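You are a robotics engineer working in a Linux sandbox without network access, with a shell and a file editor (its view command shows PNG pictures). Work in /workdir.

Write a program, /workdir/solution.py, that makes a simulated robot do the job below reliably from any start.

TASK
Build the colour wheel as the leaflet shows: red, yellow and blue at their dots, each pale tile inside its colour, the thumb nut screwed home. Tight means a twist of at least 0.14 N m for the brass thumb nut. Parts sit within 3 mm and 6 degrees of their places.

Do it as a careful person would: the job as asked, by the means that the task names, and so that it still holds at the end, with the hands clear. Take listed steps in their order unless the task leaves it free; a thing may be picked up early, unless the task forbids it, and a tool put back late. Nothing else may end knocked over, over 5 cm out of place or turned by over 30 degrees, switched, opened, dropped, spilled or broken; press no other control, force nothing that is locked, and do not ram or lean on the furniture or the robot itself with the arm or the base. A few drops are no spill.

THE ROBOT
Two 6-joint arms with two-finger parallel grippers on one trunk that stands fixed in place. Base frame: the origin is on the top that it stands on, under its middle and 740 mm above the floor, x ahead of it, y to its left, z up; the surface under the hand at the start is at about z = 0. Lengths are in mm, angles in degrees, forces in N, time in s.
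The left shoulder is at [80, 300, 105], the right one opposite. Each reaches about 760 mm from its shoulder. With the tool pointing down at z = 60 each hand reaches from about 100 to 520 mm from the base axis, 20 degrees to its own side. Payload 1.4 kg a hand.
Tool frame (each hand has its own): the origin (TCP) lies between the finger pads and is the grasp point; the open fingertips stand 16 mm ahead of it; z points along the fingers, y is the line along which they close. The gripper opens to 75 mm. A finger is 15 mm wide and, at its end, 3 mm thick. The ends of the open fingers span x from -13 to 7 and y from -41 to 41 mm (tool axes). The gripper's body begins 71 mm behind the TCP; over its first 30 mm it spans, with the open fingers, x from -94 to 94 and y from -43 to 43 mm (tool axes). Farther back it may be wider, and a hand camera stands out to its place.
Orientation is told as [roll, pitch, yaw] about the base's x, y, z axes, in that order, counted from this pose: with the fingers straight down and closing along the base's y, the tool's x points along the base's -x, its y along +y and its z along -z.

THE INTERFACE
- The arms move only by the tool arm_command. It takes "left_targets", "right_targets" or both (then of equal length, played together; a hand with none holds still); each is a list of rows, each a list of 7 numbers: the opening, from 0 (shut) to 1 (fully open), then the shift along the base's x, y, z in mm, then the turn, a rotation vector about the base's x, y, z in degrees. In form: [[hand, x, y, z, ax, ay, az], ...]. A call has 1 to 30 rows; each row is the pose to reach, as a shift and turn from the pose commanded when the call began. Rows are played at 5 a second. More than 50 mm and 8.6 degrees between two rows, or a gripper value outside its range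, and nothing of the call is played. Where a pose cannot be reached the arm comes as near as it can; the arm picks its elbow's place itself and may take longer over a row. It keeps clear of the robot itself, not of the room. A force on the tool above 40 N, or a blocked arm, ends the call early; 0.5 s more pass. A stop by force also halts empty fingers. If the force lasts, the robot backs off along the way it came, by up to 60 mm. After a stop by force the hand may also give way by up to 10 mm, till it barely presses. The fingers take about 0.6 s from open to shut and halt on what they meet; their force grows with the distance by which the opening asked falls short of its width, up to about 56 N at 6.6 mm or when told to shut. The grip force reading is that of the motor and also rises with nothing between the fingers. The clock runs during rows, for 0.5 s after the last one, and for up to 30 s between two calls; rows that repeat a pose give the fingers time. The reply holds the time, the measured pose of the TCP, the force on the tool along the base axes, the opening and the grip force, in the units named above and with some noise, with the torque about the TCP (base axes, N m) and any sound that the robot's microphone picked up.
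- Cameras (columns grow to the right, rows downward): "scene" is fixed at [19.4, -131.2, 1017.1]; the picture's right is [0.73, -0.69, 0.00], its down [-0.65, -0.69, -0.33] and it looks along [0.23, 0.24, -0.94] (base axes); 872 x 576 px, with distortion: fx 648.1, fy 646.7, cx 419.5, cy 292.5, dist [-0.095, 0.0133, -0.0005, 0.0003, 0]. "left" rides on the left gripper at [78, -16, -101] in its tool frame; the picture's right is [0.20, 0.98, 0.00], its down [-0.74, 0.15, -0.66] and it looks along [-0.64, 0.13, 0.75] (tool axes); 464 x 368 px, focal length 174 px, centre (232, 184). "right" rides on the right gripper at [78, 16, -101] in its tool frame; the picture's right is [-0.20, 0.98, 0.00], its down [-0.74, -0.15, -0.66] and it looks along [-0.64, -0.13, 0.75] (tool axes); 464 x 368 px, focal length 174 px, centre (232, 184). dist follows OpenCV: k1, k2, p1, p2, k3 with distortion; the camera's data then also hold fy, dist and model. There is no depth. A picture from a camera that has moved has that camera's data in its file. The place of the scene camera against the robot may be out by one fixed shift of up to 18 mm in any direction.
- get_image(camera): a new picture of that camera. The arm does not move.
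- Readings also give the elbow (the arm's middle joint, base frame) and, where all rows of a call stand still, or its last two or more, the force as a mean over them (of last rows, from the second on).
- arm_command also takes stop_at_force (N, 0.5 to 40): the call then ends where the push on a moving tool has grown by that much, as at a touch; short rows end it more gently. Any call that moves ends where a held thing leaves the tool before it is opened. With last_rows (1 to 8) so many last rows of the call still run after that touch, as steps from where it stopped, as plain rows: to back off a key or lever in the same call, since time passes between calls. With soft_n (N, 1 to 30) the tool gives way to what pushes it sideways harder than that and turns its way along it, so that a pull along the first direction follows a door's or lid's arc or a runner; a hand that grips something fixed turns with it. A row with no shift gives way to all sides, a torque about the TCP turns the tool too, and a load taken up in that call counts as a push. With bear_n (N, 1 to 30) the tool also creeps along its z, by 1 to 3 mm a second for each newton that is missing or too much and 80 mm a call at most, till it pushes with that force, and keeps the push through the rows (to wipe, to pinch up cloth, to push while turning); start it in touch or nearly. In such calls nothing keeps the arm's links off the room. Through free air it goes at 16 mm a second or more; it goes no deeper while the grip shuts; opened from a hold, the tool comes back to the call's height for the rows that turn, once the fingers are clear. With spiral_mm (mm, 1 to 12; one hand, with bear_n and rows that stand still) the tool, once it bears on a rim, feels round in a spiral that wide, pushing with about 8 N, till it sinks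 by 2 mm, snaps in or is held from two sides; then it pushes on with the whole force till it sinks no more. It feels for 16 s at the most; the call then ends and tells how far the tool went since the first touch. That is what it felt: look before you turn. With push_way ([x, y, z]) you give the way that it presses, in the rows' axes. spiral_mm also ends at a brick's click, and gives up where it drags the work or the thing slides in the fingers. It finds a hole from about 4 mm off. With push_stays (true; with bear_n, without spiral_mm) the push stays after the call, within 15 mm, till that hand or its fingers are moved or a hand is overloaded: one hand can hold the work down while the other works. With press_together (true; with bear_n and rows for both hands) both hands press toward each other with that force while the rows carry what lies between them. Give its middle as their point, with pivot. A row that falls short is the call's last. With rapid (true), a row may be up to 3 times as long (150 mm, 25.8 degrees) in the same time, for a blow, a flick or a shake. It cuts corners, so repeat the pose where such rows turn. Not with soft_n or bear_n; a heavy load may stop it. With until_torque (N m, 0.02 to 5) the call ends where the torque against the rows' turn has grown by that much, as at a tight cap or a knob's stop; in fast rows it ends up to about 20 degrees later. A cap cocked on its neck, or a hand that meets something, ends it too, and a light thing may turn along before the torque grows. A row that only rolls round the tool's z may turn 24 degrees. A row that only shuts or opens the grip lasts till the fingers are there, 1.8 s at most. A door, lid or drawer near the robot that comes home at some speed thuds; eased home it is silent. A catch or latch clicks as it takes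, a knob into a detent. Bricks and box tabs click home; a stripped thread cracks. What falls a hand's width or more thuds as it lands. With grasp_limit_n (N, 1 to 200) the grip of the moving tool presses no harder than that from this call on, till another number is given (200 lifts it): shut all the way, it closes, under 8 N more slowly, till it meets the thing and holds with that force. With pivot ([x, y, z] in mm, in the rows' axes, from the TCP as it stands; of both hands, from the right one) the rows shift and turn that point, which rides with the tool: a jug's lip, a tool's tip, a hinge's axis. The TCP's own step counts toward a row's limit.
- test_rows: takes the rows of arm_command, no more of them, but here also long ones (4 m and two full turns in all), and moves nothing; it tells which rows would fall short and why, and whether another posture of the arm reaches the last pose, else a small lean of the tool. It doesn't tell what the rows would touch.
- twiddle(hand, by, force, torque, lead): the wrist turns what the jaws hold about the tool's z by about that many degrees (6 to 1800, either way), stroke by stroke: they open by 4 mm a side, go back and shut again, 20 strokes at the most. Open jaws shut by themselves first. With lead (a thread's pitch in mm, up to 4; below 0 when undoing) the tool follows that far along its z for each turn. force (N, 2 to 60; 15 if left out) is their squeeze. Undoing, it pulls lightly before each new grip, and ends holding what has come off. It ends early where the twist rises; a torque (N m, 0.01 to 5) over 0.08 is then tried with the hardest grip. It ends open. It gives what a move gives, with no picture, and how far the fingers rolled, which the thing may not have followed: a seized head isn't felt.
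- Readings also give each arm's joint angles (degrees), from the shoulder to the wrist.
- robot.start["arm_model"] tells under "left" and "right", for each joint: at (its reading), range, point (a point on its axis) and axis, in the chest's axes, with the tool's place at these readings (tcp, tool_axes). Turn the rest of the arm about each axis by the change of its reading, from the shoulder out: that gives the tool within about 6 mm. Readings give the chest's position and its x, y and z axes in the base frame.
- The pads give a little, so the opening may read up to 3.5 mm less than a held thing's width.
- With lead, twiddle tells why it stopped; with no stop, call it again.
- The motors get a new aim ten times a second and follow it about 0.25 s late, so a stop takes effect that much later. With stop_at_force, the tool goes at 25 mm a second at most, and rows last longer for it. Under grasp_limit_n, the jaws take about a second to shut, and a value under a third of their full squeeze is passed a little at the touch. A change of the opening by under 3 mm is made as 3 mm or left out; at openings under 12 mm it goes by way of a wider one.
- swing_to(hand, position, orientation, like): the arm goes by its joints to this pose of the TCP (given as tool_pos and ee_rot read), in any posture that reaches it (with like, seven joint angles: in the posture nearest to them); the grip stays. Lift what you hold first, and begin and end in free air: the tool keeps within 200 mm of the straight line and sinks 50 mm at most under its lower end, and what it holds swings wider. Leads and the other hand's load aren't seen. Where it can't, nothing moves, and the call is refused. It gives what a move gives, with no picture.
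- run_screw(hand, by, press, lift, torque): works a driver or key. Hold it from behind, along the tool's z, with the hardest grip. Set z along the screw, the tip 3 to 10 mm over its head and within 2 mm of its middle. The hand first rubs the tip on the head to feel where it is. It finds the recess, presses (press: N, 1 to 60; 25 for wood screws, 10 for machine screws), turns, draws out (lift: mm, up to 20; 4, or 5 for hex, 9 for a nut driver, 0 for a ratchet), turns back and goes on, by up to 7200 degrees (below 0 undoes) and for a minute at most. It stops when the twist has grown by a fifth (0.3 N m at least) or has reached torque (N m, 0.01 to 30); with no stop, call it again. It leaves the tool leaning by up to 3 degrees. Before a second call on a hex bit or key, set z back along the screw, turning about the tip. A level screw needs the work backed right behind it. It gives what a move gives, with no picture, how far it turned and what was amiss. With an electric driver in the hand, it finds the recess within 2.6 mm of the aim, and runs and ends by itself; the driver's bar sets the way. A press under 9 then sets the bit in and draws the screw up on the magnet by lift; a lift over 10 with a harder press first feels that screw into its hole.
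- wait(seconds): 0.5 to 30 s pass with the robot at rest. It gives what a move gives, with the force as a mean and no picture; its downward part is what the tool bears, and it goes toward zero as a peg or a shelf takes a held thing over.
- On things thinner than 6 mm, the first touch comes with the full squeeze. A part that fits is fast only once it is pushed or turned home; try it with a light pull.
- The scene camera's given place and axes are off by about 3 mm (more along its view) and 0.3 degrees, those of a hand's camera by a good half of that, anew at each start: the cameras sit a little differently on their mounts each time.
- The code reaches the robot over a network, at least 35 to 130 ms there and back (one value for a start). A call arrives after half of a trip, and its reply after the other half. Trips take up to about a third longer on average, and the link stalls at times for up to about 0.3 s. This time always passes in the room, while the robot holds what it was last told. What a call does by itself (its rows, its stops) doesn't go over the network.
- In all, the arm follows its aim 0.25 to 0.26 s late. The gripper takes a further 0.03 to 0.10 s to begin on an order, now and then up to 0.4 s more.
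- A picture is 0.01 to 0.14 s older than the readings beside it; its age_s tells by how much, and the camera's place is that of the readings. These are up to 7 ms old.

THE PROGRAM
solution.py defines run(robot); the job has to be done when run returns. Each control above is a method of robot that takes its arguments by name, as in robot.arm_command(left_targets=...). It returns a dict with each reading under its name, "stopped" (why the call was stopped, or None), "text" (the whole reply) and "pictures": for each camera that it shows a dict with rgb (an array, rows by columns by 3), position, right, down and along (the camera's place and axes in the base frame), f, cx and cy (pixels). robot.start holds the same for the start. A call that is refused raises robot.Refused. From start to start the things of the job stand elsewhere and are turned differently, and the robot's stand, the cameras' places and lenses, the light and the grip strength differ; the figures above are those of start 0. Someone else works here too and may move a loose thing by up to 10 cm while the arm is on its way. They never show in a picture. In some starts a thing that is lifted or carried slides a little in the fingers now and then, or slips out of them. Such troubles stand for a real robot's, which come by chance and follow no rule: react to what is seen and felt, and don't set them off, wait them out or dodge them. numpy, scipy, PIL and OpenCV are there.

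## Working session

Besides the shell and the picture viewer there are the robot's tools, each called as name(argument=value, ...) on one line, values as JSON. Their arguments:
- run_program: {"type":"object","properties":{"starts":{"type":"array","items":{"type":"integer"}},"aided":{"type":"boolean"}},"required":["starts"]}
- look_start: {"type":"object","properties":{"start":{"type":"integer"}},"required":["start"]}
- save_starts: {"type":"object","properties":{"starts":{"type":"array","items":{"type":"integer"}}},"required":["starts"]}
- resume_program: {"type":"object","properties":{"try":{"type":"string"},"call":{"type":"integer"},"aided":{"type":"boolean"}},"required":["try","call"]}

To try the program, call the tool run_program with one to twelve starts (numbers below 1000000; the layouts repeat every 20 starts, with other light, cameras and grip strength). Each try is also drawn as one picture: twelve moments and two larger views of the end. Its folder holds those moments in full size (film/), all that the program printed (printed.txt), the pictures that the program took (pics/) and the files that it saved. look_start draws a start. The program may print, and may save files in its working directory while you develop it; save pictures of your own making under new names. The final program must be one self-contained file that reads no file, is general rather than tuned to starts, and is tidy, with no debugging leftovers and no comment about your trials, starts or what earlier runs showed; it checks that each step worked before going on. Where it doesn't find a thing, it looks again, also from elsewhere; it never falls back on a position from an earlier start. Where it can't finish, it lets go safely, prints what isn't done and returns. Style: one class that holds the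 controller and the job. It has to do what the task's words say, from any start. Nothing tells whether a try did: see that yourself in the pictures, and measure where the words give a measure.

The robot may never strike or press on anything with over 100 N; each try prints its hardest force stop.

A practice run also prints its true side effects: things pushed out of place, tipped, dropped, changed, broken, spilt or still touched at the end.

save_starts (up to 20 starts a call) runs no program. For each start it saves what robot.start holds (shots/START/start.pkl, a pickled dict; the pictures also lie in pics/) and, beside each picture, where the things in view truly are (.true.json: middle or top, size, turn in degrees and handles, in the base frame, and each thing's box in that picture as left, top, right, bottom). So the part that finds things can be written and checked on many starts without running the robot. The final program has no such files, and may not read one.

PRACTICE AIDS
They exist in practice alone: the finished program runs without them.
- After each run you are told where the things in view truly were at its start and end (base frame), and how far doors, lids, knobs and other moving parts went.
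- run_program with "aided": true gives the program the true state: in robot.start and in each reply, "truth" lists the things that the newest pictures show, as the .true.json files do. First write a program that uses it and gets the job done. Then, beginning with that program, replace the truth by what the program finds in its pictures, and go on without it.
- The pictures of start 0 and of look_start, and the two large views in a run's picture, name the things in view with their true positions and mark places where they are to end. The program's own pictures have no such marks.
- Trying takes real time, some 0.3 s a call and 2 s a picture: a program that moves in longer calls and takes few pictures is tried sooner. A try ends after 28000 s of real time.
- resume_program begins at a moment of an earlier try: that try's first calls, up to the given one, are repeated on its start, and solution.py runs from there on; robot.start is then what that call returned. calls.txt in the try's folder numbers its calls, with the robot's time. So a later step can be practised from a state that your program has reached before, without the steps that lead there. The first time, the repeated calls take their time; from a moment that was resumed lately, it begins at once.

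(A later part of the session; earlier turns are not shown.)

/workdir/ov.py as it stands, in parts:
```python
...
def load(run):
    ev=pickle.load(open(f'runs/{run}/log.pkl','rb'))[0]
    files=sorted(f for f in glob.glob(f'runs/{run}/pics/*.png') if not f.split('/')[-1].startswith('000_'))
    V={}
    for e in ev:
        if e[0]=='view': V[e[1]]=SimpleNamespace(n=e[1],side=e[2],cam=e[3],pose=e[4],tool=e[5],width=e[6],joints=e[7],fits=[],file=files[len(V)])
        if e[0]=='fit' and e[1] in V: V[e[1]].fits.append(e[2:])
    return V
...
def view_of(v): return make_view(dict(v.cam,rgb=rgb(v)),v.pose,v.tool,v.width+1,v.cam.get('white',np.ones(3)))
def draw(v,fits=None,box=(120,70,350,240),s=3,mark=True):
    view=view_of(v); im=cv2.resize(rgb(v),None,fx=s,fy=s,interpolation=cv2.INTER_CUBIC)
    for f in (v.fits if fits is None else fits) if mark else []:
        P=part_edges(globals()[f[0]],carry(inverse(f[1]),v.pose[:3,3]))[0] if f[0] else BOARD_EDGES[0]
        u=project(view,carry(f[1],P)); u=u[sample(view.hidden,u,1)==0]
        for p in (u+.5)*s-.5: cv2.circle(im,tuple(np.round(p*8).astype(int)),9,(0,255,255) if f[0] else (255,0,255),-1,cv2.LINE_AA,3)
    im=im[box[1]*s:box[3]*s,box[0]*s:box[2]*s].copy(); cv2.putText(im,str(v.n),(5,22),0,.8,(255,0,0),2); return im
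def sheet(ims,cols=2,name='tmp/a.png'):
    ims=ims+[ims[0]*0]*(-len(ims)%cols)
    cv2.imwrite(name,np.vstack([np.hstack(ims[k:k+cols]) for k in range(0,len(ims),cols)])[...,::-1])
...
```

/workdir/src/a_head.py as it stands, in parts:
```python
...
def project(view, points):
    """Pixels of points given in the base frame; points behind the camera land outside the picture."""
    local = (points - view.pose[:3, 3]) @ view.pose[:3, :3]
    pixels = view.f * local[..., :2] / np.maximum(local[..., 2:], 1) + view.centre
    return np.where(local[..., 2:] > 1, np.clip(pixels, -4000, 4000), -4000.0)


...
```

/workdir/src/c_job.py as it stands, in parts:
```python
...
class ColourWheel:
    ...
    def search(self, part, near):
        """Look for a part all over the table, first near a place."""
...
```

```bash
cd /workdir && cat > gr.py <<'EOF'
import sys,glob,re,numpy as np
for d in sorted(glob.glob(f'runs/{sys.argv[1]}*')):
    name=''
    for l in open(d+'/notes.txt'):
        if 'PLAN' in l: name=' '.join(l.split('PLAN ')[1].split()[:2])+' '+' '.join(l.split()[-6:-2])
        if re.search(r'p\d+ grip ',l):
            g=[np.array(x.split(),float) for x in re.findall(r'\[([^]]*)\]',l)]; sh=float(l.split('grip ')[1].split()[0]); ls=float(l.split('loose ')[1].split()[0])
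            if (abs(g[0][:2]).max()>1.5 or abs(g[0][5])>2 or sh<0.65 or ls>sh+.12) and 'nut' not in name: print(d[5:],l.split()[2],name,'| %.2f'%sh,l.split()[5],g[0][[0,1,5]],'at',g[1][:2],'| %.2f'%ls,g[2].round(1))
EOF
python3 gr.py 008
```

```text
008_start0 p44 large red yaw -60.00 lean 20.00 | 0.83 108 [-1.03  1.81  0.33] at [14.44  0.  ] | 0.93 [-0.2  0.8 -1.6 -2.  -0.8 -0.6]
008_start0 p68 pale blue yaw -75.00 lean 20.00 | 0.67 75 [-1.16  1.67  0.02] at [12.31 -0.68] | 0.90 [-0.6 -0.6 -1.4 -4.3 -1.6 -0.8]
008_start0 p75 pale yellow yaw 15.00 lean 0.00 | 0.93 60 [-1.77 -1.35  0.21] at [ 1.6  -0.84] | 0.97 [-1.  -1.   0.   1.4 -3.6  0.2]
008_start0 p80 pale yellow yaw -15.00 lean 0.00 | 0.56 78 [-0.82 -0.39  0.33] at [ 0.1 -0.6] | 0.71 [-3.4 -0.5  5.2 -0.   1.   0.5]
008_start0 p98 pale orange yaw -105.00 lean 0.00 | 0.92 66 [-0.38  0.98 -2.54] at [ 1.37 -0.62] | 0.95 [-0.9  0.4 -0.9 -1.2  1.2 -2.8]
008_start0 p114 pointer left yaw 180.00 lean 0.00 | 0.78 96 [ 1.39 -0.02  0.26] at [1.38 0.02] | 0.91 [-1.2 -0.8 -3.9 -1.6  0.7  0.1]
008_start1 p33 large red yaw -60.00 lean 0.00 | 0.55 76 [-1.63 -1.5   1.87] at [-1.95 -2.16] | 0.88 [-1.5  0.5 -2.9 -1.7  0.1  3. ]
008_start1 p34 large red yaw -60.00 lean 0.00 | 0.62 77 [-0.36 -0.52 -0.48] at [-2.24 -2.72] | 0.80 [-0.9  2.9 -0.3  0.6  0.2  0.6]
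008_start1 p35 large red yaw -60.00 lean 0.00 | 0.53 78 [-0.43  0.27 -0.86] at [-1.79 -2.97] | 0.76 [-0.6  3.5  0.   0.3  0.3  1.2]
008_start1 p47 large green yaw -30.00 lean 0.00 | 0.62 96 [-1.42 -0.27  0.58] at [ 1.35 -0.94] | 0.87 [-0.8 -0.7 -1.3  0.9 -4.6  1.7]
008_start1 p57 pale blue yaw 15.00 lean 0.00 | 0.83 48 [ 0.84 -1.88  3.25] at [-1.78 -2.03] | 0.97 [-3.1 -1.2  6.9  2.3  1.5  4.9]
008_start1 p59 pale blue yaw 15.00 lean 0.00 | 0.68 62 [ 1.38 -1.15  3.53] at [-2.28 -3.81] | 0.80 [-2.2  1.2  3.1  5.1  1.4  2.1]
008_start1 p62 pale yellow yaw 75.00 lean 0.00 | 0.68 65 [ 0.98 -0.59 -3.59] at [ 2.04 -1.1 ] | 0.90 [ 1.7  0.6  0.1  4.6 -3.4 -3.4]
008_start1 p67 pale red yaw 45.00 lean 0.00 | 0.85 65 [-1.67 -1.08 -2.93] at [0.17 0.41] | 0.96 [-0.7  0.1 -4.4 -1.5  3.7 -1.5]
008_start1 p72 pale purple yaw -60.00 lean 0.00 | 0.89 70 [-1.14  1.56 -2.52] at [ 1.47 -0.21] | 0.90 [-0.3  1.5 -2.1  3.4 -0.4 -1.6]
008_start1 p73 pale purple yaw -60.00 lean 0.00 | 0.81 69 [0.18 0.36 1.78] at [1.67 0.14] | 0.96 [-0.4 -0.4  0.5 -6.4  3.5 -1.9]
008_start1 p77 pale green yaw 30.00 lean 0.00 | 0.86 72 [-0.54  0.1   3.71] at [1.8  0.36] | 0.95 [ 0.7  0.1 -2.8 -4.6 -0.9  2.1]
008_start1 p84 pale orange yaw 0.00 lean 0.00 | 0.51 77 [-0.09 -0.27 -0.12] at [ 0.43 -1.12] | 0.52 [-3.1 -0.3  3.5 -0.4  4.5 -1.3]
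008_start1 p87 spacer left yaw 60.00 lean 0.00 | 0.59 41 [-0.19  0.03  0.  ] at [-0.39  0.18] | 0.83 [ 0.6  1.8 -3.5 -1.5  0.4 -0. ]
008_start1 p92 pointer right yaw 0.00 lean 0.00 | 0.62 97 [-0.07 -0.49  0.16] at [-0.35 -0.49] | 0.74 [-0.6 -0.7 -1.6  1.2  4.1 -0.6]
008_start13 p50 large orange yaw 105.00 lean 0.00 | 0.78 69 [ 1.   -1.91 -2.85] at [ 0.36 -0.47] | 0.81 [ 0.9 -1.4 -0.3  1.7 -0.2 -3.1]
008_start13 p52 large orange yaw 105.00 lean 0.00 | 0.74 68 [-0.03  0.32 -0.14] at [-0.08  0.05] | 0.89 [-1.  -0.6  3.   2.2 10.8  2.6]
008_start13 p60 pale yellow yaw 75.00 lean 0.00 | 0.83 66 [-0.42  0.05 -2.54] at [1.05 0.42] | 0.92 [ 0.4  0.2  0.8  2.1 -5.2 -4. ]
008_start13 p65 pale red yaw 30.00 lean 0.00 | 0.81 67 [-1.5  -0.72 -1.45] at [-0.32  0.13] | 0.97 [-1.3 -0.6  0.7  3.2 -2.1 -2.3]
008_start13 p70 pale purple yaw -90.00 lean 0.00 | 0.95 61 [-0.07  1.7  -0.1 ] at [ 1.08 -0.07] | 0.95 [ 0.1  1.4  0.3 -2.4 -1.2 -0.1]
008_start13 p81 pale orange yaw 0.00 lean 0.00 | 0.83 78 [-1.56  0.36  0.69] at [1.58 0.35] | 0.93 [-3.9  0.2  3.  -1.1  3.7 -0.9]
008_start13 p86 spacer left yaw -90.00 lean 0.00 | 0.95 43 [0.11 2.24 0.  ] at [2.48 0.11] | 0.95 [ 0.3  1.9 -0.4 -0.6 -0.8  0. ]
008_start2 p35 large yellow yaw 165.00 lean 0.00 | 0.73 104 [-0.54 -0.02  0.08] at [0.   0.36] | 0.89 [-0.9  0.1 -0.6  0.   2.2 -0. ]
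008_start2 p43 large purple yaw 105.00 lean 0.00 | 0.87 69 [ 0.71 -1.68  1.3 ] at [ 1.59 -0.24] | 0.87 [ 0.4 -1.3 -0.6  0.6  2.7  1.2]
008_start2 p52 large green yaw 0.00 lean 0.00 | 0.93 94 [-0.1   0.27 -2.47] at [1.04 0.27] | 0.91 [-0.   0.2 -0.2 -0.7  0.2 -2.7]
008_start2 p57 large orange yaw -60.00 lean 0.00 | 0.89 91 [-0.92  1.67  1.62] at [0.82 0.04] | 0.92 [-0.6  1.7 -0.5  1.2 -2.1  2.3]
008_start2 p68 pale yellow yaw -15.00 lean 0.00 | 0.95 75 [-2.06  0.05  0.97] at [ 1.5  -0.49] | 0.99 [-1.2 -0.1 -0.6 -0.4 -3.7  2. ]
008_start2 p77 pale red yaw 45.00 lean 0.00 | 0.72 65 [-1.75 -1.14 -1.64] at [1.97 0.43] | 0.88 [-1.3 -0.4 -2.4 -0.7  2.7 -1. ]
008_start2 p82 pale purple yaw -105.00 lean 0.00 | 0.82 60 [ 1.08  2.7  -0.9 ] at [1.65 0.33] | 0.98 [ 1.3  2.7  0.7 -2.9 -3.1 -1.7]
008_start2 p87 pale green yaw 105.00 lean 0.00 | 0.75 55 [ 0.69 -0.95 -3.2 ] at [ 0.61 -0.43] | 0.77 [ 0.1 -3.5  1.  -0.1  0.2 -3.1]
008_start2 p88 pale green yaw 105.00 lean 0.00 | 0.87 53 [-0.37 -0.08  2.34] at [ 0.57 -0.06] | 0.87 [-0.2 -1.1  1.  -2.1  0.9  2.4]
008_start2 p96 pale orange yaw 15.00 lean 0.00 | 0.62 79 [-1.01  0.65 -0.42] at [1.5 0.6] | 0.81 [-4.3  0.8  6.4  0.9  2.1 -0.2]
008_start2 p100 spacer left yaw -90.00 lean 0.00 | 0.90 42 [0.13 2.03 0.  ] at [1.66 0.13] | 0.95 [ 0.3  0.2 -2.6 -1.   0.1 -0. ]
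008_start3 p23 large blue yaw 90.00 lean 0.00 | 0.87 53 [-0.13 -1.85  1.51] at [0.28 0.14] | 0.96 [ 0.3 -1.8 -0.5 -0.3 -3.3  1.6]
008_start3 p33 large red yaw -60.00 lean 0.00 | 0.81 80 [-1.65  0.37 -0.43] at [ 1.63 -1.24] | 0.89 [-1.3  0.  -1.  -0.5 -1.7 -0.3]
008_start3 p43 large green yaw -30.00 lean 0.00 | 0.89 98 [-1.81 -0.29  0.5 ] at [ 2.82 -1.16] | 0.92 [-1.4 -0.5 -1.3 -0.4 -0.8  0.4]
008_start3 p53 pale blue yaw 15.00 lean 0.00 | 0.75 51 [ 0.04 -3.05 -1.  ] at [ 0.09 -2.97] | 0.85 [-5.6 -2.2 11.8  1.2 -2.4  0.9]
008_start3 p54 pale blue yaw 15.00 lean 0.00 | 0.67 61 [-1.85  0.36  4.14] at [ 1.78 -2.13] | 0.62 [-2.5 -0.3  6.3 -3.  -8.7  4.5]
008_start3 p63 pale red yaw 45.00 lean 0.00 | 0.97 67 [-1.52 -1.35 -0.51] at [1.09 0.12] | 1.00 [-1.1 -0.9 -0.4  2.  -1.7 -0.3]
008_start3 p68 pale purple yaw -105.00 lean 10.00 | 0.93 69 [0.7  2.12 1.48] at [6.32 0.12] | 0.96 [ 0.7  1.6  0.4 -3.6 -0.6  1.3]
008_start9 p29 large yellow yaw 165.00 lean 0.00 | 0.73 103 [-0.16 -0.22 -0.09] at [ 0.12 -0.22] | 0.95 [ 0.6 -0.2 -0.2 -0.6 -4.9  0.2]
008_start9 p54 pale blue yaw 15.00 lean 0.00 | 0.91 57 [ 0.12 -0.5   2.57] at [-1.29 -0.51] | 0.75 [-2.8 -1.8  5.1  1.9  0.6  1.2]
008_start9 p60 pale yellow yaw 60.00 lean 0.00 | 0.93 71 [ 0.13 -1.37 -4.17] at [ 2.5 -0.8] | 0.99 [ 0.3 -0.8 -0.2  2.9 -0.4 -3.2]
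008_start9 p65 pale red yaw 45.00 lean 0.00 | 0.60 63 [-0.69 -0.95 -2.23] at [-1.43 -0.19] | 0.84 [ 0.1 -0.1 -1.4  3.  -1.8 -1.7]
008_start9 p67 pale red yaw 45.00 lean 0.00 | 0.70 64 [ 0.08 -0.49 -0.5 ] at [-1.06 -0.38] | 0.84 [-0.3 -1.3  1.4 -2.9 -0.2 -1.8]
008_start9 p76 pale green yaw 30.00 lean 0.00 | 0.65 71 [-0.7  -0.61  0.67] at [ 0.95 -0.17] | 0.87 [ 0.5 -0.5 -2.6 -5.3 -1.4 -0.5]
008_start9 p77 pale green yaw 30.00 lean 0.00 | 0.71 70 [ 0.33 -0.25  0.14] at [ 0.79 -0.55] | 0.84 [ 0.4  0.2 -0.1  3.8  0.4  1.2]
008_start9 p81 pale orange yaw 0.00 lean 0.00 | 0.92 79 [-1.38 -0.6  -2.69] at [ 0.96 -0.61] | 0.95 [-1.6 -0.5 -0.7  1.4  3.2 -3. ]
008_start9 p83 pale orange yaw 0.00 lean 0.00 | 0.62 79 [-0.6  -0.94  1.43] at [ 1.72 -1.23] | 0.68 [-2.1 -0.6  2.3  0.9  3.   0.4]
```

```bash
cd /workdir && grep -E " p3[1-5] " runs/008_start1/notes.txt | cut -c8-190; python3 - <<'EOF'
from ov import *
ims=[]
for run,ns in (('008_start1',(32,33,35,56,57,59)),('008_start3',(52,53,54))):
    V=load(run)
    for n in ns:
        v=V[n]; f=[f for f in v.fits if f[0]]
        u=project(view_of(v),f[0][1][:3,3]+(0,0,8)).astype(int)
        b=(u[0]-72,u[1]-52,u[0]+72,u[1]+48)
        ims+=[draw(v,f,b,s=3)]
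sheet(ims,3)
EOF
```

```text
c83 p31 refit 0.85 124 [0.52 0.75 -1.74] z -0.07 [359.20 0.66 0.90] 0.43
c84 p31 ease miss [0.19 0.29 0.29 -0.06 -0.02 -0.28] F [0.00 0.00 0.20]
c85 p32 refit 0.84 116 [0.35 -1.12 -1.48] z -1.56 [359.62 0.68 0.78] 0.24
c86 p32 ease miss [0.09 1.68 9.99 0.50 -0.03 0.30] F [0.10 0.40 7.30]
c87 p32 shut 11.50 touched True z 1.44 seen -1.56 off [-0.52 -2.02 -0.38]
c89 p33 grip 0.55 76 change [-1.63 -1.50 -0.17 -0.08 0.13 1.87] at [-1.95 -2.16 26.53] loose 0.88 [-1.49 0.47 -2.89 -1.69 0.09 3.00]
c91 p34 grip 0.62 77 change [-0.36 -0.52 -0.09 -0.09 0.11 -0.48] at [-2.24 -2.72 26.61] loose 0.80 [-0.93 2.90 -0.31 0.55 0.16 0.61]
c91 p34 board 0.96 432 [338.11 -3.26 18.05] [-0.39 -0.13 -1.37]
c91 p34 lineup [3.65 -0.83 14.23 1.19 0.17 -0.42]
c92 p34 ease miss [0.18 0.40 0.41 -0.09 0.09 0.28] F [-1.30 0.20 -1.00]
c93 p35 grip 0.53 78 change [-0.43 0.27 0.03 -0.02 0.02 -0.86] at [-1.79 -2.97 26.58] loose 0.76 [-0.59 3.52 0.01 0.34 0.32 1.24]
c93 p35 board 0.95 421 [338.67 -3.60 18.40] [-0.35 -0.14 -1.43]
c93 p35 lineup [0.23 1.06 0.08 -0.17 0.09 -0.52]
c94 p35 ease miss [-2.21 -3.25 -0.26 -1.04 0.43 -0.83] F [-4.90 -2.60 1.10]
c94 p35 TIPPED large red tile [-2.36 -3.77 -0.21 -1.06 0.41 -0.83]
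c96 p35 CHECKPOINT before large purple tile
c96 p35 PLAN large purple tile right cost 0.38 yaw 90.00 lean 0.00 relay False
```

View /workdir/tmp/a.png

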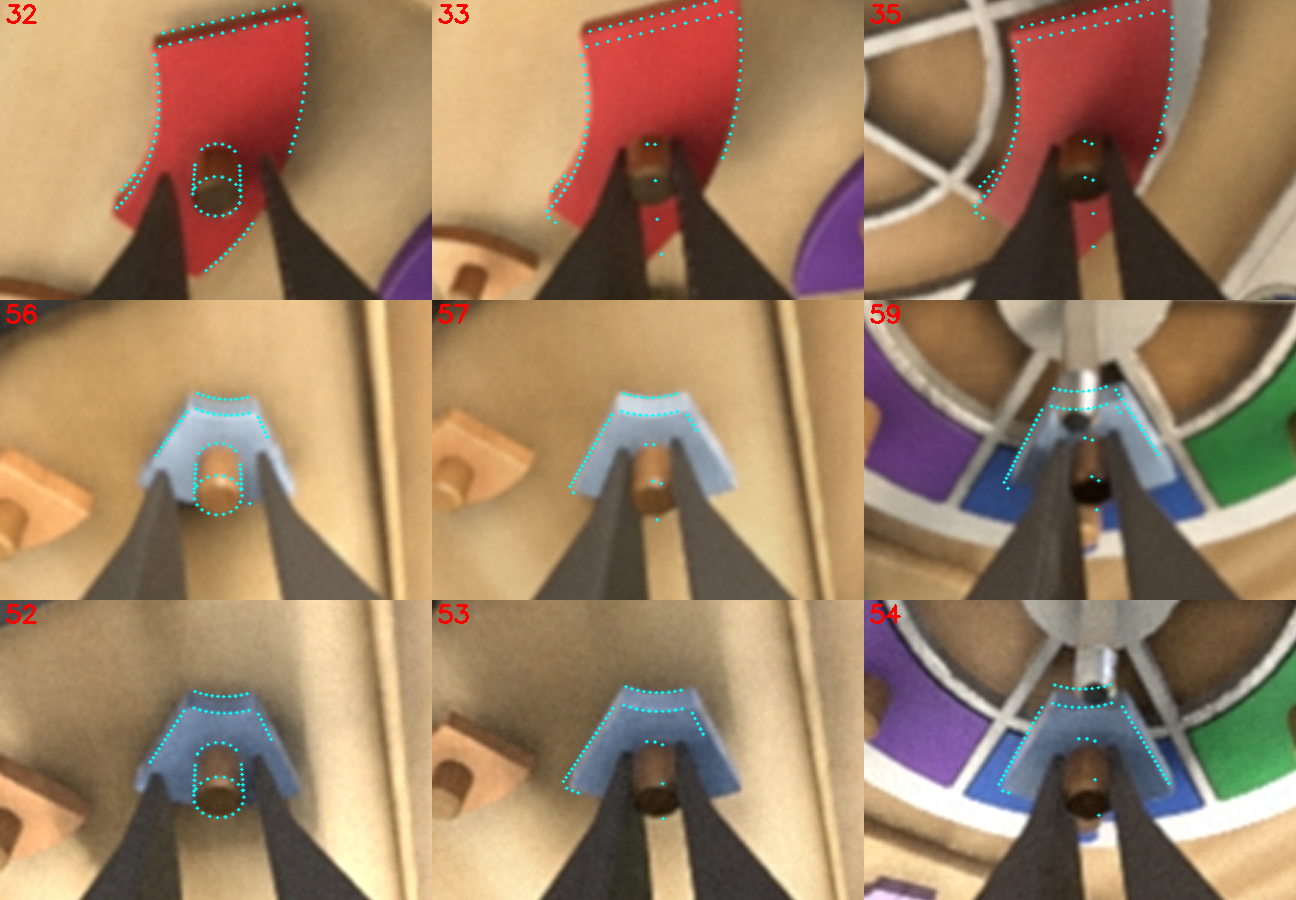

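```bash
cd /workdir && ls && wc -l src/*.py && cat src/a_head.py
```

```text
build.py
bundle.py
col.py
dev.py
exp_body.py
exp_in.py
exp_lib.py
exp_nut.py
fitb.py
fitk.py
fk2.py
fr.py
geo.py
geo2.py
geo3.py
geo4.py
gr.py
kin.py
lag.py
ov.py
pics
runs
shots
sm.py
solution.py
sp.py
src
src_v1
start0
stiff.py
tmp
tp.py
tplan.py
tv.py
  469 src/a_head.py
   95 src/b_arm.py
  666 src/c_job.py
   60 src/z_dev.py
 1290 total
"""Build the colour wheel: twelve tiles, then spacer, pointer and thumb nut, in the leaflet's order.

The arms' readings are degrees off and their joints stick, so each arm is first calibrated against
the board's white lattice. Parts are found by fitting their edges in the hand cameras' pictures, and
a held part is lined up with its place in one and the same picture. Lengths in mm, angles in radians
unless a name or call says otherwise; a pose is a 4 x 4 matrix.
"""
from types import SimpleNamespace

import cv2
import numpy as np
from scipy.optimize import least_squares, linear_sum_assignment
from scipy.spatial.transform import Rotation

DEG = np.pi / 180
DOWN = np.diag([-1.0, 1.0, -1.0, 1.0])      # the tool with its fingers straight down
JOINTS = [0, 1, 3, 4, 5, 6]                 # the readings that belong to real joints
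DITHER = np.array([0.7, 1.2, -1.2, 0.9, 0.7, 0.9]) * DEG    # just beyond each joint's friction
STIFFNESS = np.array([80, 80, 80, 10, 10, 10]) * 1000.0     # of the joints, in N mm per radian
TIP = 16.0                                  # fingertips ahead of the TCP
OPEN = 75.0                                 # the widest opening
FINGER = np.array([[5, 0, 16], [-6, 0, 16], [5, 3, 16], [-6, 3, 16], [10, 0, -58], [10, 23, -58],
                   [-62, 0, -58], [-62, 23, -58], [10, 0, -72], [10, 24, -72]], float)
BODY = np.array([[-94, -43, -71], [-94, 43, -71], [94, -35, -85], [94, 35, -85]], float)    # the hand's corners

TRAY_Z, POCKET_Z, LATTICE_Z, POST_Z = 4.0, 11.5, 19.5, 69.5
BOARD_RADIUS, DOT_RADIUS = 116.0, 107.0
# The colours in the leaflet's order: the pockets' direction from the red dot (degrees), and the hue
# and saturation of the large and of the pale tile.
COLOURS = {"blue": (120, (219, 0.65), (219, 0.25)), "yellow": (240, (52, 0.7), (51, 0.3)),
           "red": (0, (358, 0.72), (0, 0.25)), "purple": (60, (277, 0.52), (275, 0.2)),
           "green": (180, (130, 0.52), (115, 0.2)), "orange": (300, (22, 0.75), (30, 0.42))}
POINTER_YAW = 300 * DEG
# How a tile goes into its pocket. Each stage: outward and upward of its seat (mm), inner edge down
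# and twist (degrees), push inward and downward (N), rows. The first is where it is lined up.
TIPPING = [(3.5, 17.0, 10, 0.0, 0.0, 0.0, 0),
           (3.5, 6.5, 10, 0.0, 0.0, 0.6, 5),
           (-0.7, 6.5, 10, 0.0, 2.0, 0.5, 8),
           (-0.7, 4.0, 7, 1.5, 2.0, 1.0, 3),
           (-0.7, 2.0, 4, -1.5, 2.0, 1.5, 4),
           (0.0, 0.0, 0, 0.0, 0.0, 2.5, 4)]


# ---------------------------------------------------------------------------------------- geometry

def pose_of(shift=(0, 0, 0), turn=(0, 0, 0)):
    """The pose with this translation and rotation vector."""
    pose = np.eye(4)
    pose[:3, :3] = cv2.Rodrigues(np.array(turn, float))[0]
    pose[:3, 3] = shift
    return pose


def level_pose(x, y, z, yaw):
    return pose_of((x, y, z), (0, 0, yaw))


def inverse(pose):
    result = np.eye(4)
    result[:3, :3] = pose[:3, :3].T
    result[:3, 3] = -pose[:3, :3].T @ pose[:3, 3]
    return result


def turn_of(pose):
    return Rotation.from_matrix(pose[:3, :3]).as_rotvec()


def offset_of(pose):
    """Translation and rotation vector as six numbers."""
    return np.r_[pose[:3, 3], turn_of(pose)]


def yaw_of(pose):
    return np.arctan2(pose[1, 0] - pose[0, 1], pose[0, 0] + pose[1, 1])


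def tilt_of(pose):
    return np.arccos(np.clip(abs(pose[2, 2]), 0, 1))


def levelled(pose, z):
    return level_pose(pose[0, 3], pose[1, 3], z, yaw_of(pose))


def moved(pose, shift=(0, 0, 0), turn=(0, 0, 0)):
    """The pose turned about its own origin and shifted, both in base axes."""
    result = pose_of(turn=turn) @ pose
    result[:3, 3] = pose[:3, 3] + shift
    return result


def at_height(pose, z):
    return moved(pose, (0, 0, z - pose[2, 3]))


def between(a, b, share):
    return moved(a, share * (b[:3, 3] - a[:3, 3]), share * turn_of(b @ inverse(a)))


def carry(pose, points):
    return points @ pose[:3, :3].T + pose[:3, 3]


def gap(a, b):
    """Horizontal distance between two poses."""
    return np.hypot(*(a[:2, 3] - b[:2, 3]))


def wrap(angle, period=2 * np.pi):
    return (angle + period / 2) % period - period / 2


def axes_pose(axes, position):
    u, _, v = np.linalg.svd(np.array(axes, float).T)
    pose = np.eye(4)
    pose[:3, :3] = u @ v
    pose[:3, 3] = position
    return pose


def read_tool(reply, side):
    turn = Rotation.from_euler("xyz", reply[side + "_ee_rot"], degrees=True).as_rotvec()
    return pose_of(reply[side + "_tool_pos"], turn) @ DOWN


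def read_camera(picture):
    return axes_pose([picture["right"], picture["down"], picture["along"]], picture["position"])


# ------------------------------------------------------------------------------- shapes of the parts

def fan(first, last, count):
    angles = np.linspace(first, last, count)
    return np.c_[np.cos(angles), np.sin(angles)]


def circle(count):
    return fan(0, 2 * np.pi * (1 - 1 / count), count)


def raised(points, z):
    return np.c_[points, np.full(len(points), float(z))]


def along(normals):
    """Directions of an outline with these outward normals."""
    return raised(np.c_[-normals[:, 1], normals[:, 0]], 0)


def sector_outline(inner, outer, inset, spacing):
    """Points and outward normals of a sixth of a ring, centred on the x axis."""
    points, normals = [], []
    for radius, sign in ((outer, 1), (inner, -1)):
        half = np.pi / 6 - np.arcsin((inset + 1.8) / radius)
        rays = fan(-half, half, int(2 * half * radius / spacing) + 2)
        points.append(rays * radius)
        normals.append(rays * sign)
    for sign in (1, -1):
        ray, normal = np.array([0.75 ** 0.5, sign * 0.5]), np.array([-0.5, sign * 0.75 ** 0.5])
        radii = np.linspace(inner + 1.8, outer - 1.8, int((outer - inner) / spacing))
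        points.append(radii[:, None] * ray - inset * normal)
        normals.append(np.tile(normal, (len(radii), 1)))
    return np.vstack(points), np.vstack(normals)


def blade_outline():
    x = np.linspace(16, 70, 16)
    points = np.c_[x, 9.5 - x / 9]
    normals = np.tile(np.array([1, 9]) / np.hypot(1, 9), (len(x), 1))
    flips = [(1, 1), (1, -1), (-1, 1), (-1, -1)]
    return np.vstack([points * f for f in flips]), np.vstack([normals * f for f in flips])


def make_shape(radius, foot, top, hole, grip_z, period, outline=None, plate=None, seat_radius=0.0):
    """An upright cylinder (knob, hub or body) and perhaps a flat plate; the origin is under the cylinder."""
    points, normals = outline or (circle(24) * radius, circle(24))
    points = points - (seat_radius, 0)
    return SimpleNamespace(radius=radius, foot=foot, top=top, hole=hole, grip_z=grip_z, period=period,
                           points=points, normals=normals, plate=plate, seat_radius=seat_radius,
                           face=plate[1] if plate else top, span=np.linalg.norm(points, axis=1).max() + 2)


LARGE = make_shape(6.5, 10, 27, 0, 26.0, 2 * np.pi, sector_outline(58.7, 97.3, 2.7, 2.6), (0, 10), 78.0)
SMALL = make_shape(6.5, 10, 27, 0, 26.0, 2 * np.pi, sector_outline(22.7, 53.3, 2.7, 1.8), (0, 10), 38.0)
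SPACER = make_shape(11.9, 1, 24, 4.4, 25.0, 0)
POINTER = make_shape(13.0, 0, 14, 4.4, 19.0, np.pi, blade_outline(), (1.5, 8.4))
NUT = make_shape(13.3, 3, 14, 4.2, 19.0, 0)


def part_edges(shape, eye):
    """Points and directions of the edges that show from an eye given in the part's frame."""
    points, directions = [], []

    def add(xy, normals, z, shown):
        points.append(raised(xy[shown], z))
        directions.append(along(normals[shown]))

    def facing(xy, normals):
        return ((eye[:2] - xy) * normals).sum(1) > 0.22 * eye[2]

    if shape.plate:
        xy, normals = shape.points, shape.normals
        for z, shown in ((shape.plate[1], True), (shape.plate[0], facing(xy, normals))):
            sight = (eye[:2] - xy) * (shape.top - z) / (eye[2] - z)
            nearest = np.clip(-(xy * sight).sum(1) / ((sight ** 2).sum(1) + 1e-9), 0, 1)
            clear = np.linalg.norm(xy + nearest[:, None] * sight, axis=1) > shape.radius + 2
            add(xy, normals, z, shown & clear)
    rays = circle(int(shape.radius * 3))
    add(rays * shape.radius, rays, shape.top, slice(None))
    if shape.hole:
        add(circle(16) * shape.hole, circle(16), shape.top, slice(None))
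    if shape is not POINTER:
        add(rays * shape.radius, rays, shape.foot, facing(rays * shape.radius, rays))
        if np.hypot(*eye[:2]) > 0.3 * eye[2]:
            heights = np.arange(shape.foot + 2, shape.top - 1, 2.5)
            flank = np.arccos(min(1, shape.radius / np.hypot(*eye[:2])))
            for angle in np.arctan2(eye[1], eye[0]) + np.array([flank, -flank]):
                points.append(np.c_[np.tile(fan(angle, angle, 1) * shape.radius, (len(heights), 1)), heights])
                directions.append(np.tile([0, 0, 1.0], (len(heights), 1)))
    return np.vstack(points), np.vstack(directions)


def board_edges():
    """Edges of the white lattice and its dots, at z = 0, each running with the white on its left."""
    points, normals = [circle(200) * BOARD_RADIUS], [circle(200)]
    for angle in range(0, 360, 60):
        turn = level_pose(0, 0, 0, angle * DEG)[:2, :2].T
        for inner, outer in ((58, 98), (22, 54)):
            xy, out = sector_outline(inner, outer, 2, 3.5)
            points.append(xy @ turn)
            normals.append(-out @ turn)
        if angle % 120 == 0:
            points.append((circle(14) * 6.5 + (DOT_RADIUS, 0)) @ turn)
            normals.append(-circle(14) @ turn)
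    return raised(np.vstack(points), 0), along(np.vstack(normals))


BOARD_EDGES = board_edges()


# ------------------------------------------------------------------------------------------ pictures

def project(view, points):
    """Pixels of points given in the base frame; points behind the camera land outside the picture."""
    local = (points - view.pose[:3, 3]) @ view.pose[:3, :3]
    pixels = view.f * local[..., :2] / np.maximum(local[..., 2:], 1) + view.centre
    return np.where(local[..., 2:] > 1, np.clip(pixels, -4000, 4000), -4000.0)


def sample(image, pixels, outside=0):
    pixels = np.atleast_2d(pixels).astype(np.float32)
    grid = pixels.reshape(len(pixels), -1, 2)
    values = cv2.remap(image, grid, None, cv2.INTER_LINEAR, borderMode=cv2.BORDER_CONSTANT,
                       borderValue=(outside,) * 4)
    return values.reshape(pixels.shape[:-1] + image.shape[2:])


def cover(mask, pixels, margin):
    """Mark the convex hull of these pixels, and a margin round it."""
    hull = cv2.convexHull(np.round(pixels).astype(np.int32))
    cv2.fillConvexPoly(mask, hull, 1)
    cv2.polylines(mask, [hull], True, 1, 2 * margin + 1)


def top_view(view, centre, half, z, scale):
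    """The picture laid onto a level plane (rows along x, columns along y), where it's valid, and the grid."""
    steps = np.arange(-half, half, 1 / scale)
    x, y = np.meshgrid(centre[0] + steps, centre[1] + steps, indexing="ij")
    grid = np.stack([x, y, np.full_like(x, z)], -1)
    pixels = project(view, grid)
    return sample(view.image, pixels), sample(view.hidden, pixels, 1) == 0, grid


def peaks(score, count, radius, least):
    """Indices of the highest local maxima."""
    tops = (score == cv2.dilate(score, np.ones((2 * radius + 1,) * 2))) & (score > least)
    places = np.argwhere(tops)
    return [tuple(p) for p in places[np.argsort(-score[tops])[:count]]]


def seek_edges(view, hidden, points, directions, reach, white):
    """Look across each model edge for one in the picture: where it should be, its normal, how far off it is."""
    pixels = project(view, points)
    usable = sample(hidden, pixels, 1) == 0
    points, pixels = points[usable], pixels[usable]
    if len(points) == 0:
        return points, pixels, pixels, np.zeros(0)
    run = project(view, points + 0.3 * directions[usable]) - pixels
    run /= np.linalg.norm(run, axis=1, keepdims=True) + 1e-9
    normals = np.c_[-run[:, 1], run[:, 0]]
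    steps = np.arange(-np.ceil(2 * reach) - 2, np.ceil(2 * reach) + 3) / 2
    line = pixels[:, None] + normals[:, None] * steps[:, None]
    profile = sum(sample(view.image, line + side * run[:, None]) for side in (-1, 0, 1)) / 3
    if white:
        slope = profile[:, :-2].min(2) - profile[:, 2:].min(2)
    else:
        slope = np.linalg.norm(profile[:, :-2] - profile[:, 2:], axis=2)
    slope *= sample(hidden, line[:, 1:-1], 1) == 0
    before, middle, after, steps = slope[:, :-2], slope[:, 1:-1], slope[:, 2:], steps[2:-2]
    strength = np.where((middle >= before) & (middle >= after) & (middle > 5), middle, 0)
    worth = np.sqrt(strength) if white else np.minimum(strength, 30)
    best = np.argmax(worth * np.exp(-0.5 * (steps / reach) ** 2), axis=1)
    a, b, c, found = (values[np.arange(len(best)), best] for values in (before, middle, after, strength))
    offsets = steps[best] + 0.25 * (a - c) / np.minimum(a - 2 * b + c, -1e-6)
    return points, pixels, normals, np.where(found > 0, offsets, np.nan)


def fit_edges(view, shape, pose, sigma, reaches=(4, 2.5, 1.5, 1.5), hidden=None, prior=None):
    """Refine the pose of a part (or of the board, without a shape) until its edges lie on the picture's.

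    sigma is the spread (mm, degrees; in the thing's own axes) round the prior, which is the given pose
    unless named. The result tells how many edge points were in sight and which share of them matched.
    """
    hidden = view.hidden if hidden is None else hidden
    from_prior = inverse(pose if prior is None else prior)
    firmness = np.diag(1 / (np.array(sigma, float) * [1, 1, 1, DEG, DEG, DEG]) ** 2)
    information, share, count = firmness, 0.0, 0
    for reach in reaches:
        local, directions = part_edges(shape, carry(inverse(pose), view.pose[:3, 3])) if shape else BOARD_EDGES
        points, pixels, normals, offsets = seek_edges(view, hidden, carry(pose, local),
                                                      directions @ pose[:3, :3].T, reach, shape is None)
        count, found = len(points), np.isfinite(offsets)
        if found.sum() < 8:
            return SimpleNamespace(pose=pose, share=0.0, count=count, information=firmness)
        points, normals, offsets = points[found], normals[found], offsets[found]
        seen = carry(inverse(view.pose), points)
        pull = np.c_[normals, -(normals * seen[:, :2]).sum(1) / seen[:, 2]] * view.f / seen[:, 2:]
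        pull = pull @ view.pose[:3, :3].T @ pose[:3, :3]
        jacobian = np.c_[pull, np.cross(carry(inverse(pose), points), pull)]
        so_far, step = offset_of(from_prior @ pose), np.zeros(6)
        for width in reach * np.array([1, 0.6, 0.4, 0.3, 0.3]):
            weights = 1 / (1 + ((offsets - jacobian @ step) / width) ** 2) / (0.4 * reach) ** 2
            information = jacobian.T @ (jacobian * weights[:, None]) + firmness
            step = np.linalg.solve(information, jacobian.T @ (weights * offsets) - firmness @ so_far)
        pose = pose @ pose_of(step[:3], step[3:])
        share = (abs(offsets - jacobian @ step) < 0.7).sum() / count
    return SimpleNamespace(pose=pose, share=share, count=count, information=information)


def colour_of(view, shape, pose):
    """Hue (degrees), saturation and brightness (0 to 1) of a part's upper face."""
    if shape.plate:
        xy = shape.points - shape.normals * (1.0 if shape is POINTER else 3.0)
    else:
        xy = shape.normals * (shape.radius + shape.hole) / 2
    pixels = project(view, carry(pose, raised(xy, shape.face)))
    shown = sample(view.hidden, pixels, 1) == 0
    if not shown.any():
        return np.zeros(3)
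    rgb = np.median(sample(view.image, pixels[shown]), axis=0) / view.white / 255
    return cv2.cvtColor(rgb.astype(np.float32).reshape(1, 1, 3), cv2.COLOR_RGB2HSV).ravel()


def spot_parts(view, shape, floor, centre, half, count):
    """Things of this shape lying on a floor near the centre, the best matches first."""
    scale = 0.7
    image, valid, grid = top_view(view, centre, half + shape.span, floor + shape.face, scale)
    dx, dy = (cv2.Sobel(image, cv2.CV_32F, *order) / 8 for order in ((0, 1), (1, 0)))
    weight = cv2.erode(valid.astype(np.uint8), np.ones((3, 3))) / ((dx ** 2 + dy ** 2).sum(2) + 40)
    fields = [cv2.GaussianBlur((field.sum(2) * weight).astype(np.float32), (0, 0), 0.9)
              for field in (dx ** 2 - dy ** 2, 2 * dx * dy)]
    points, normals = shape.points, shape.normals
    if shape.hole:
        points, normals = np.vstack([points, circle(8) * shape.hole]), np.vstack([normals, circle(8)])
    middle = int(shape.span * scale) + 1
    yaws = np.arange(0, shape.period - 1e-6, 3.5 / shape.span) if shape.period else [0.0]
    best, best_yaw = np.zeros(valid.shape, np.float32), np.zeros(valid.shape)
    for yaw in yaws:
        turn = level_pose(0, 0, 0, yaw)[:2, :2].T
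        cells = tuple(np.round(points @ turn * scale).astype(int).T + middle)
        doubled = 2 * (np.arctan2(normals[:, 1], normals[:, 0]) + yaw)
        score = 0
        for field, wave in zip(fields, (np.cos, np.sin)):
            kernel = np.zeros((2 * middle + 1,) * 2, np.float32)
            np.add.at(kernel, cells, wave(doubled) / len(points))
            score = score + cv2.filter2D(field, -1, kernel, borderType=cv2.BORDER_CONSTANT)
        best_yaw[score > best] = yaw
        best = np.maximum(best, score)
    fits = []
    for cell in peaks(best, count, 2, 0.2):
        away = np.r_[grid[cell][:2] - view.pose[:2, 3], 0] / (view.pose[2, 3] - floor)
        for slide in (0, 5):
            start = level_pose(*(np.r_[grid[cell][:2], floor] + slide * away), best_yaw[cell])
            fits.append(fit_edges(view, shape, start, (20, 20, 1.5, 0.7, 0.7, 20), (3, 2, 1.5)))
    found = []
    for fit in sorted(fits, key=lambda fit: -fit.share):
        if fit.share > 0.45 and fit.count > 30 and all(gap(fit.pose, other.pose) > 18 for other in found):
            whole = len(part_edges(shape, carry(inverse(fit.pose), view.pose[:3, 3]))[0])
            fit.shape, fit.worth = shape, fit.share * np.sqrt(min(1, fit.count / whole))
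            fit.colour = colour_of(view, shape, fit.pose)
            found.append(fit)
    return found


def turn_to_dots(view, pose):
    """The board's pose turned in sixths till its x axis points at the red dot, and how clear that is."""
    rays = raised(circle(6) * DOT_RADIUS, 0)
    pixels = project(view, carry(pose, rays))
    beside = project(view, carry(pose @ level_pose(0, 0, 0, 8 * DEG), rays))
    shown = (sample(view.hidden, pixels, 1) == 0) & (sample(view.hidden, beside, 1) == 0)
    ratio = (sample(view.image, pixels) + 5) / (sample(view.image, beside) + 5)
    tints = np.array([[1, 0.3, 0.3], [1, 1, 1], [0.35, 0.5, 0.95], [1, 1, 1], [1, 0.95, 0.35], [1, 1, 1]])
    ratio /= ratio.max(1, keepdims=True)
    misfit = [(((np.roll(ratio, -k, 0) - tints) ** 2).sum(1) * np.roll(shown, -k)).sum() for k in range(6)]
    first, second = np.argsort(misfit)[:2]
    return pose @ level_pose(0, 0, 0, first * np.pi / 3), misfit[second] - misfit[first]


def spot_board(view, pivot, tilts):
    """Search a whole picture for the board, allowing for a hand that leans by these tilts about the pivot."""
    scale, trials = 0.4, []
    radii = np.hypot(*np.mgrid[-52:53, -52:53]) / scale
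    rim, around = (radii > 99) & (radii < 115), (abs(radii - DOT_RADIUS) > 11) & (abs(radii - DOT_RADIUS) < 21)
    for tilt in tilts:
        lean = pose_of(pivot, np.r_[tilt, 0]) @ pose_of(-pivot)
        leaning = SimpleNamespace(**{**vars(view), "pose": lean @ view.pose})
        image, valid, grid = top_view(leaning, pivot, 400, LATTICE_Z, scale)
        whiteness = image.min(2) / (image.max(2) + 30) * valid
        sums = [[cv2.filter2D(layer.astype(np.float32), -1, (band / band.sum()).astype(np.float32),
                              borderType=cv2.BORDER_CONSTANT) for layer in (whiteness, valid)]
                for band in (rim, around)]
        (inside, inside_seen), (outside, outside_seen) = sums
        score = (inside / (inside_seen + 1e-3) - outside / (outside_seen + 1e-3)) * np.sqrt(abs(inside_seen))
        score[np.minimum(inside_seen, outside_seen) < 0.25] = 0
        trials += [(score[cell], inverse(lean), grid[cell]) for cell in peaks(score, 2, 8, 0.03)]
    spread = 0.7 if len(tilts) == 1 else 4
    sigma, fits = (30, 30, 4 * spread, spread, spread, 30), []
    for _, unlean, centre in sorted(trials, key=lambda trial: -trial[0])[:4]:
        for yaw in np.arange(0, 60, 10) * DEG:
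            fits.append(fit_edges(view, None, unlean @ level_pose(*centre, yaw), sigma, (9, 6, 4, 2.5, 1.5)))
    best = max(fits, key=lambda fit: fit.share * fit.count, default=None)
    if best is None or best.share < 0.5 or best.count < 150:
        return None
    pose, clarity = turn_to_dots(view, best.pose)
    return fit_edges(view, None, pose, sigma, (2, 1.5)) if clarity > 0.12 else None


def rim_colours(view, board):
    """Samples of the board's white rim."""
    pixels = project(view, carry(board, raised(circle(90) * DOT_RADIUS, 0)))
    return sample(view.image, pixels)[sample(view.hidden, pixels, 1) == 0]


def white_of(samples):
    """A camera's colour cast, from samples of something white that aren't overexposed."""
    samples = samples[np.argsort(samples.max(1))]
    samples = samples[:max(40, (samples.max(1) < 250).sum())]
    return np.median(samples / samples.max(1, keepdims=True), axis=0)


def hide(view, shape, pose, margin):
    """Mark the pixels that a part hides."""
    for outline, heights in ((circle(16) * shape.radius, (shape.foot, shape.top)), (shape.points, shape.plate)):
        if heights:
            corners = np.vstack([raised(outline, z) for z in heights])
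            cover(view.hidden, project(view, carry(pose, corners)), margin)


def make_view(picture, pose, tool, opening, white):
    """A hand camera's picture with its true pose, and the pixels that the gripper hides."""
    image = cv2.GaussianBlur(np.asarray(picture["rgb"], np.float32), (0, 0), 0.6)
    view = SimpleNamespace(image=image, pose=pose, f=picture["f"], white=white,
                           centre=np.array([picture["cx"], picture["cy"]]) - 0.5,
                           hidden=np.ones(image.shape[:2], np.uint8))
    view.hidden[3:int(0.68 * len(image)), 3:-3] = 0
    for side in (1, -1):
        cover(view.hidden, project(view, carry(tool, (FINGER + (0, opening / 2, 0)) * (1, side, 1))), 3)
    return view
```

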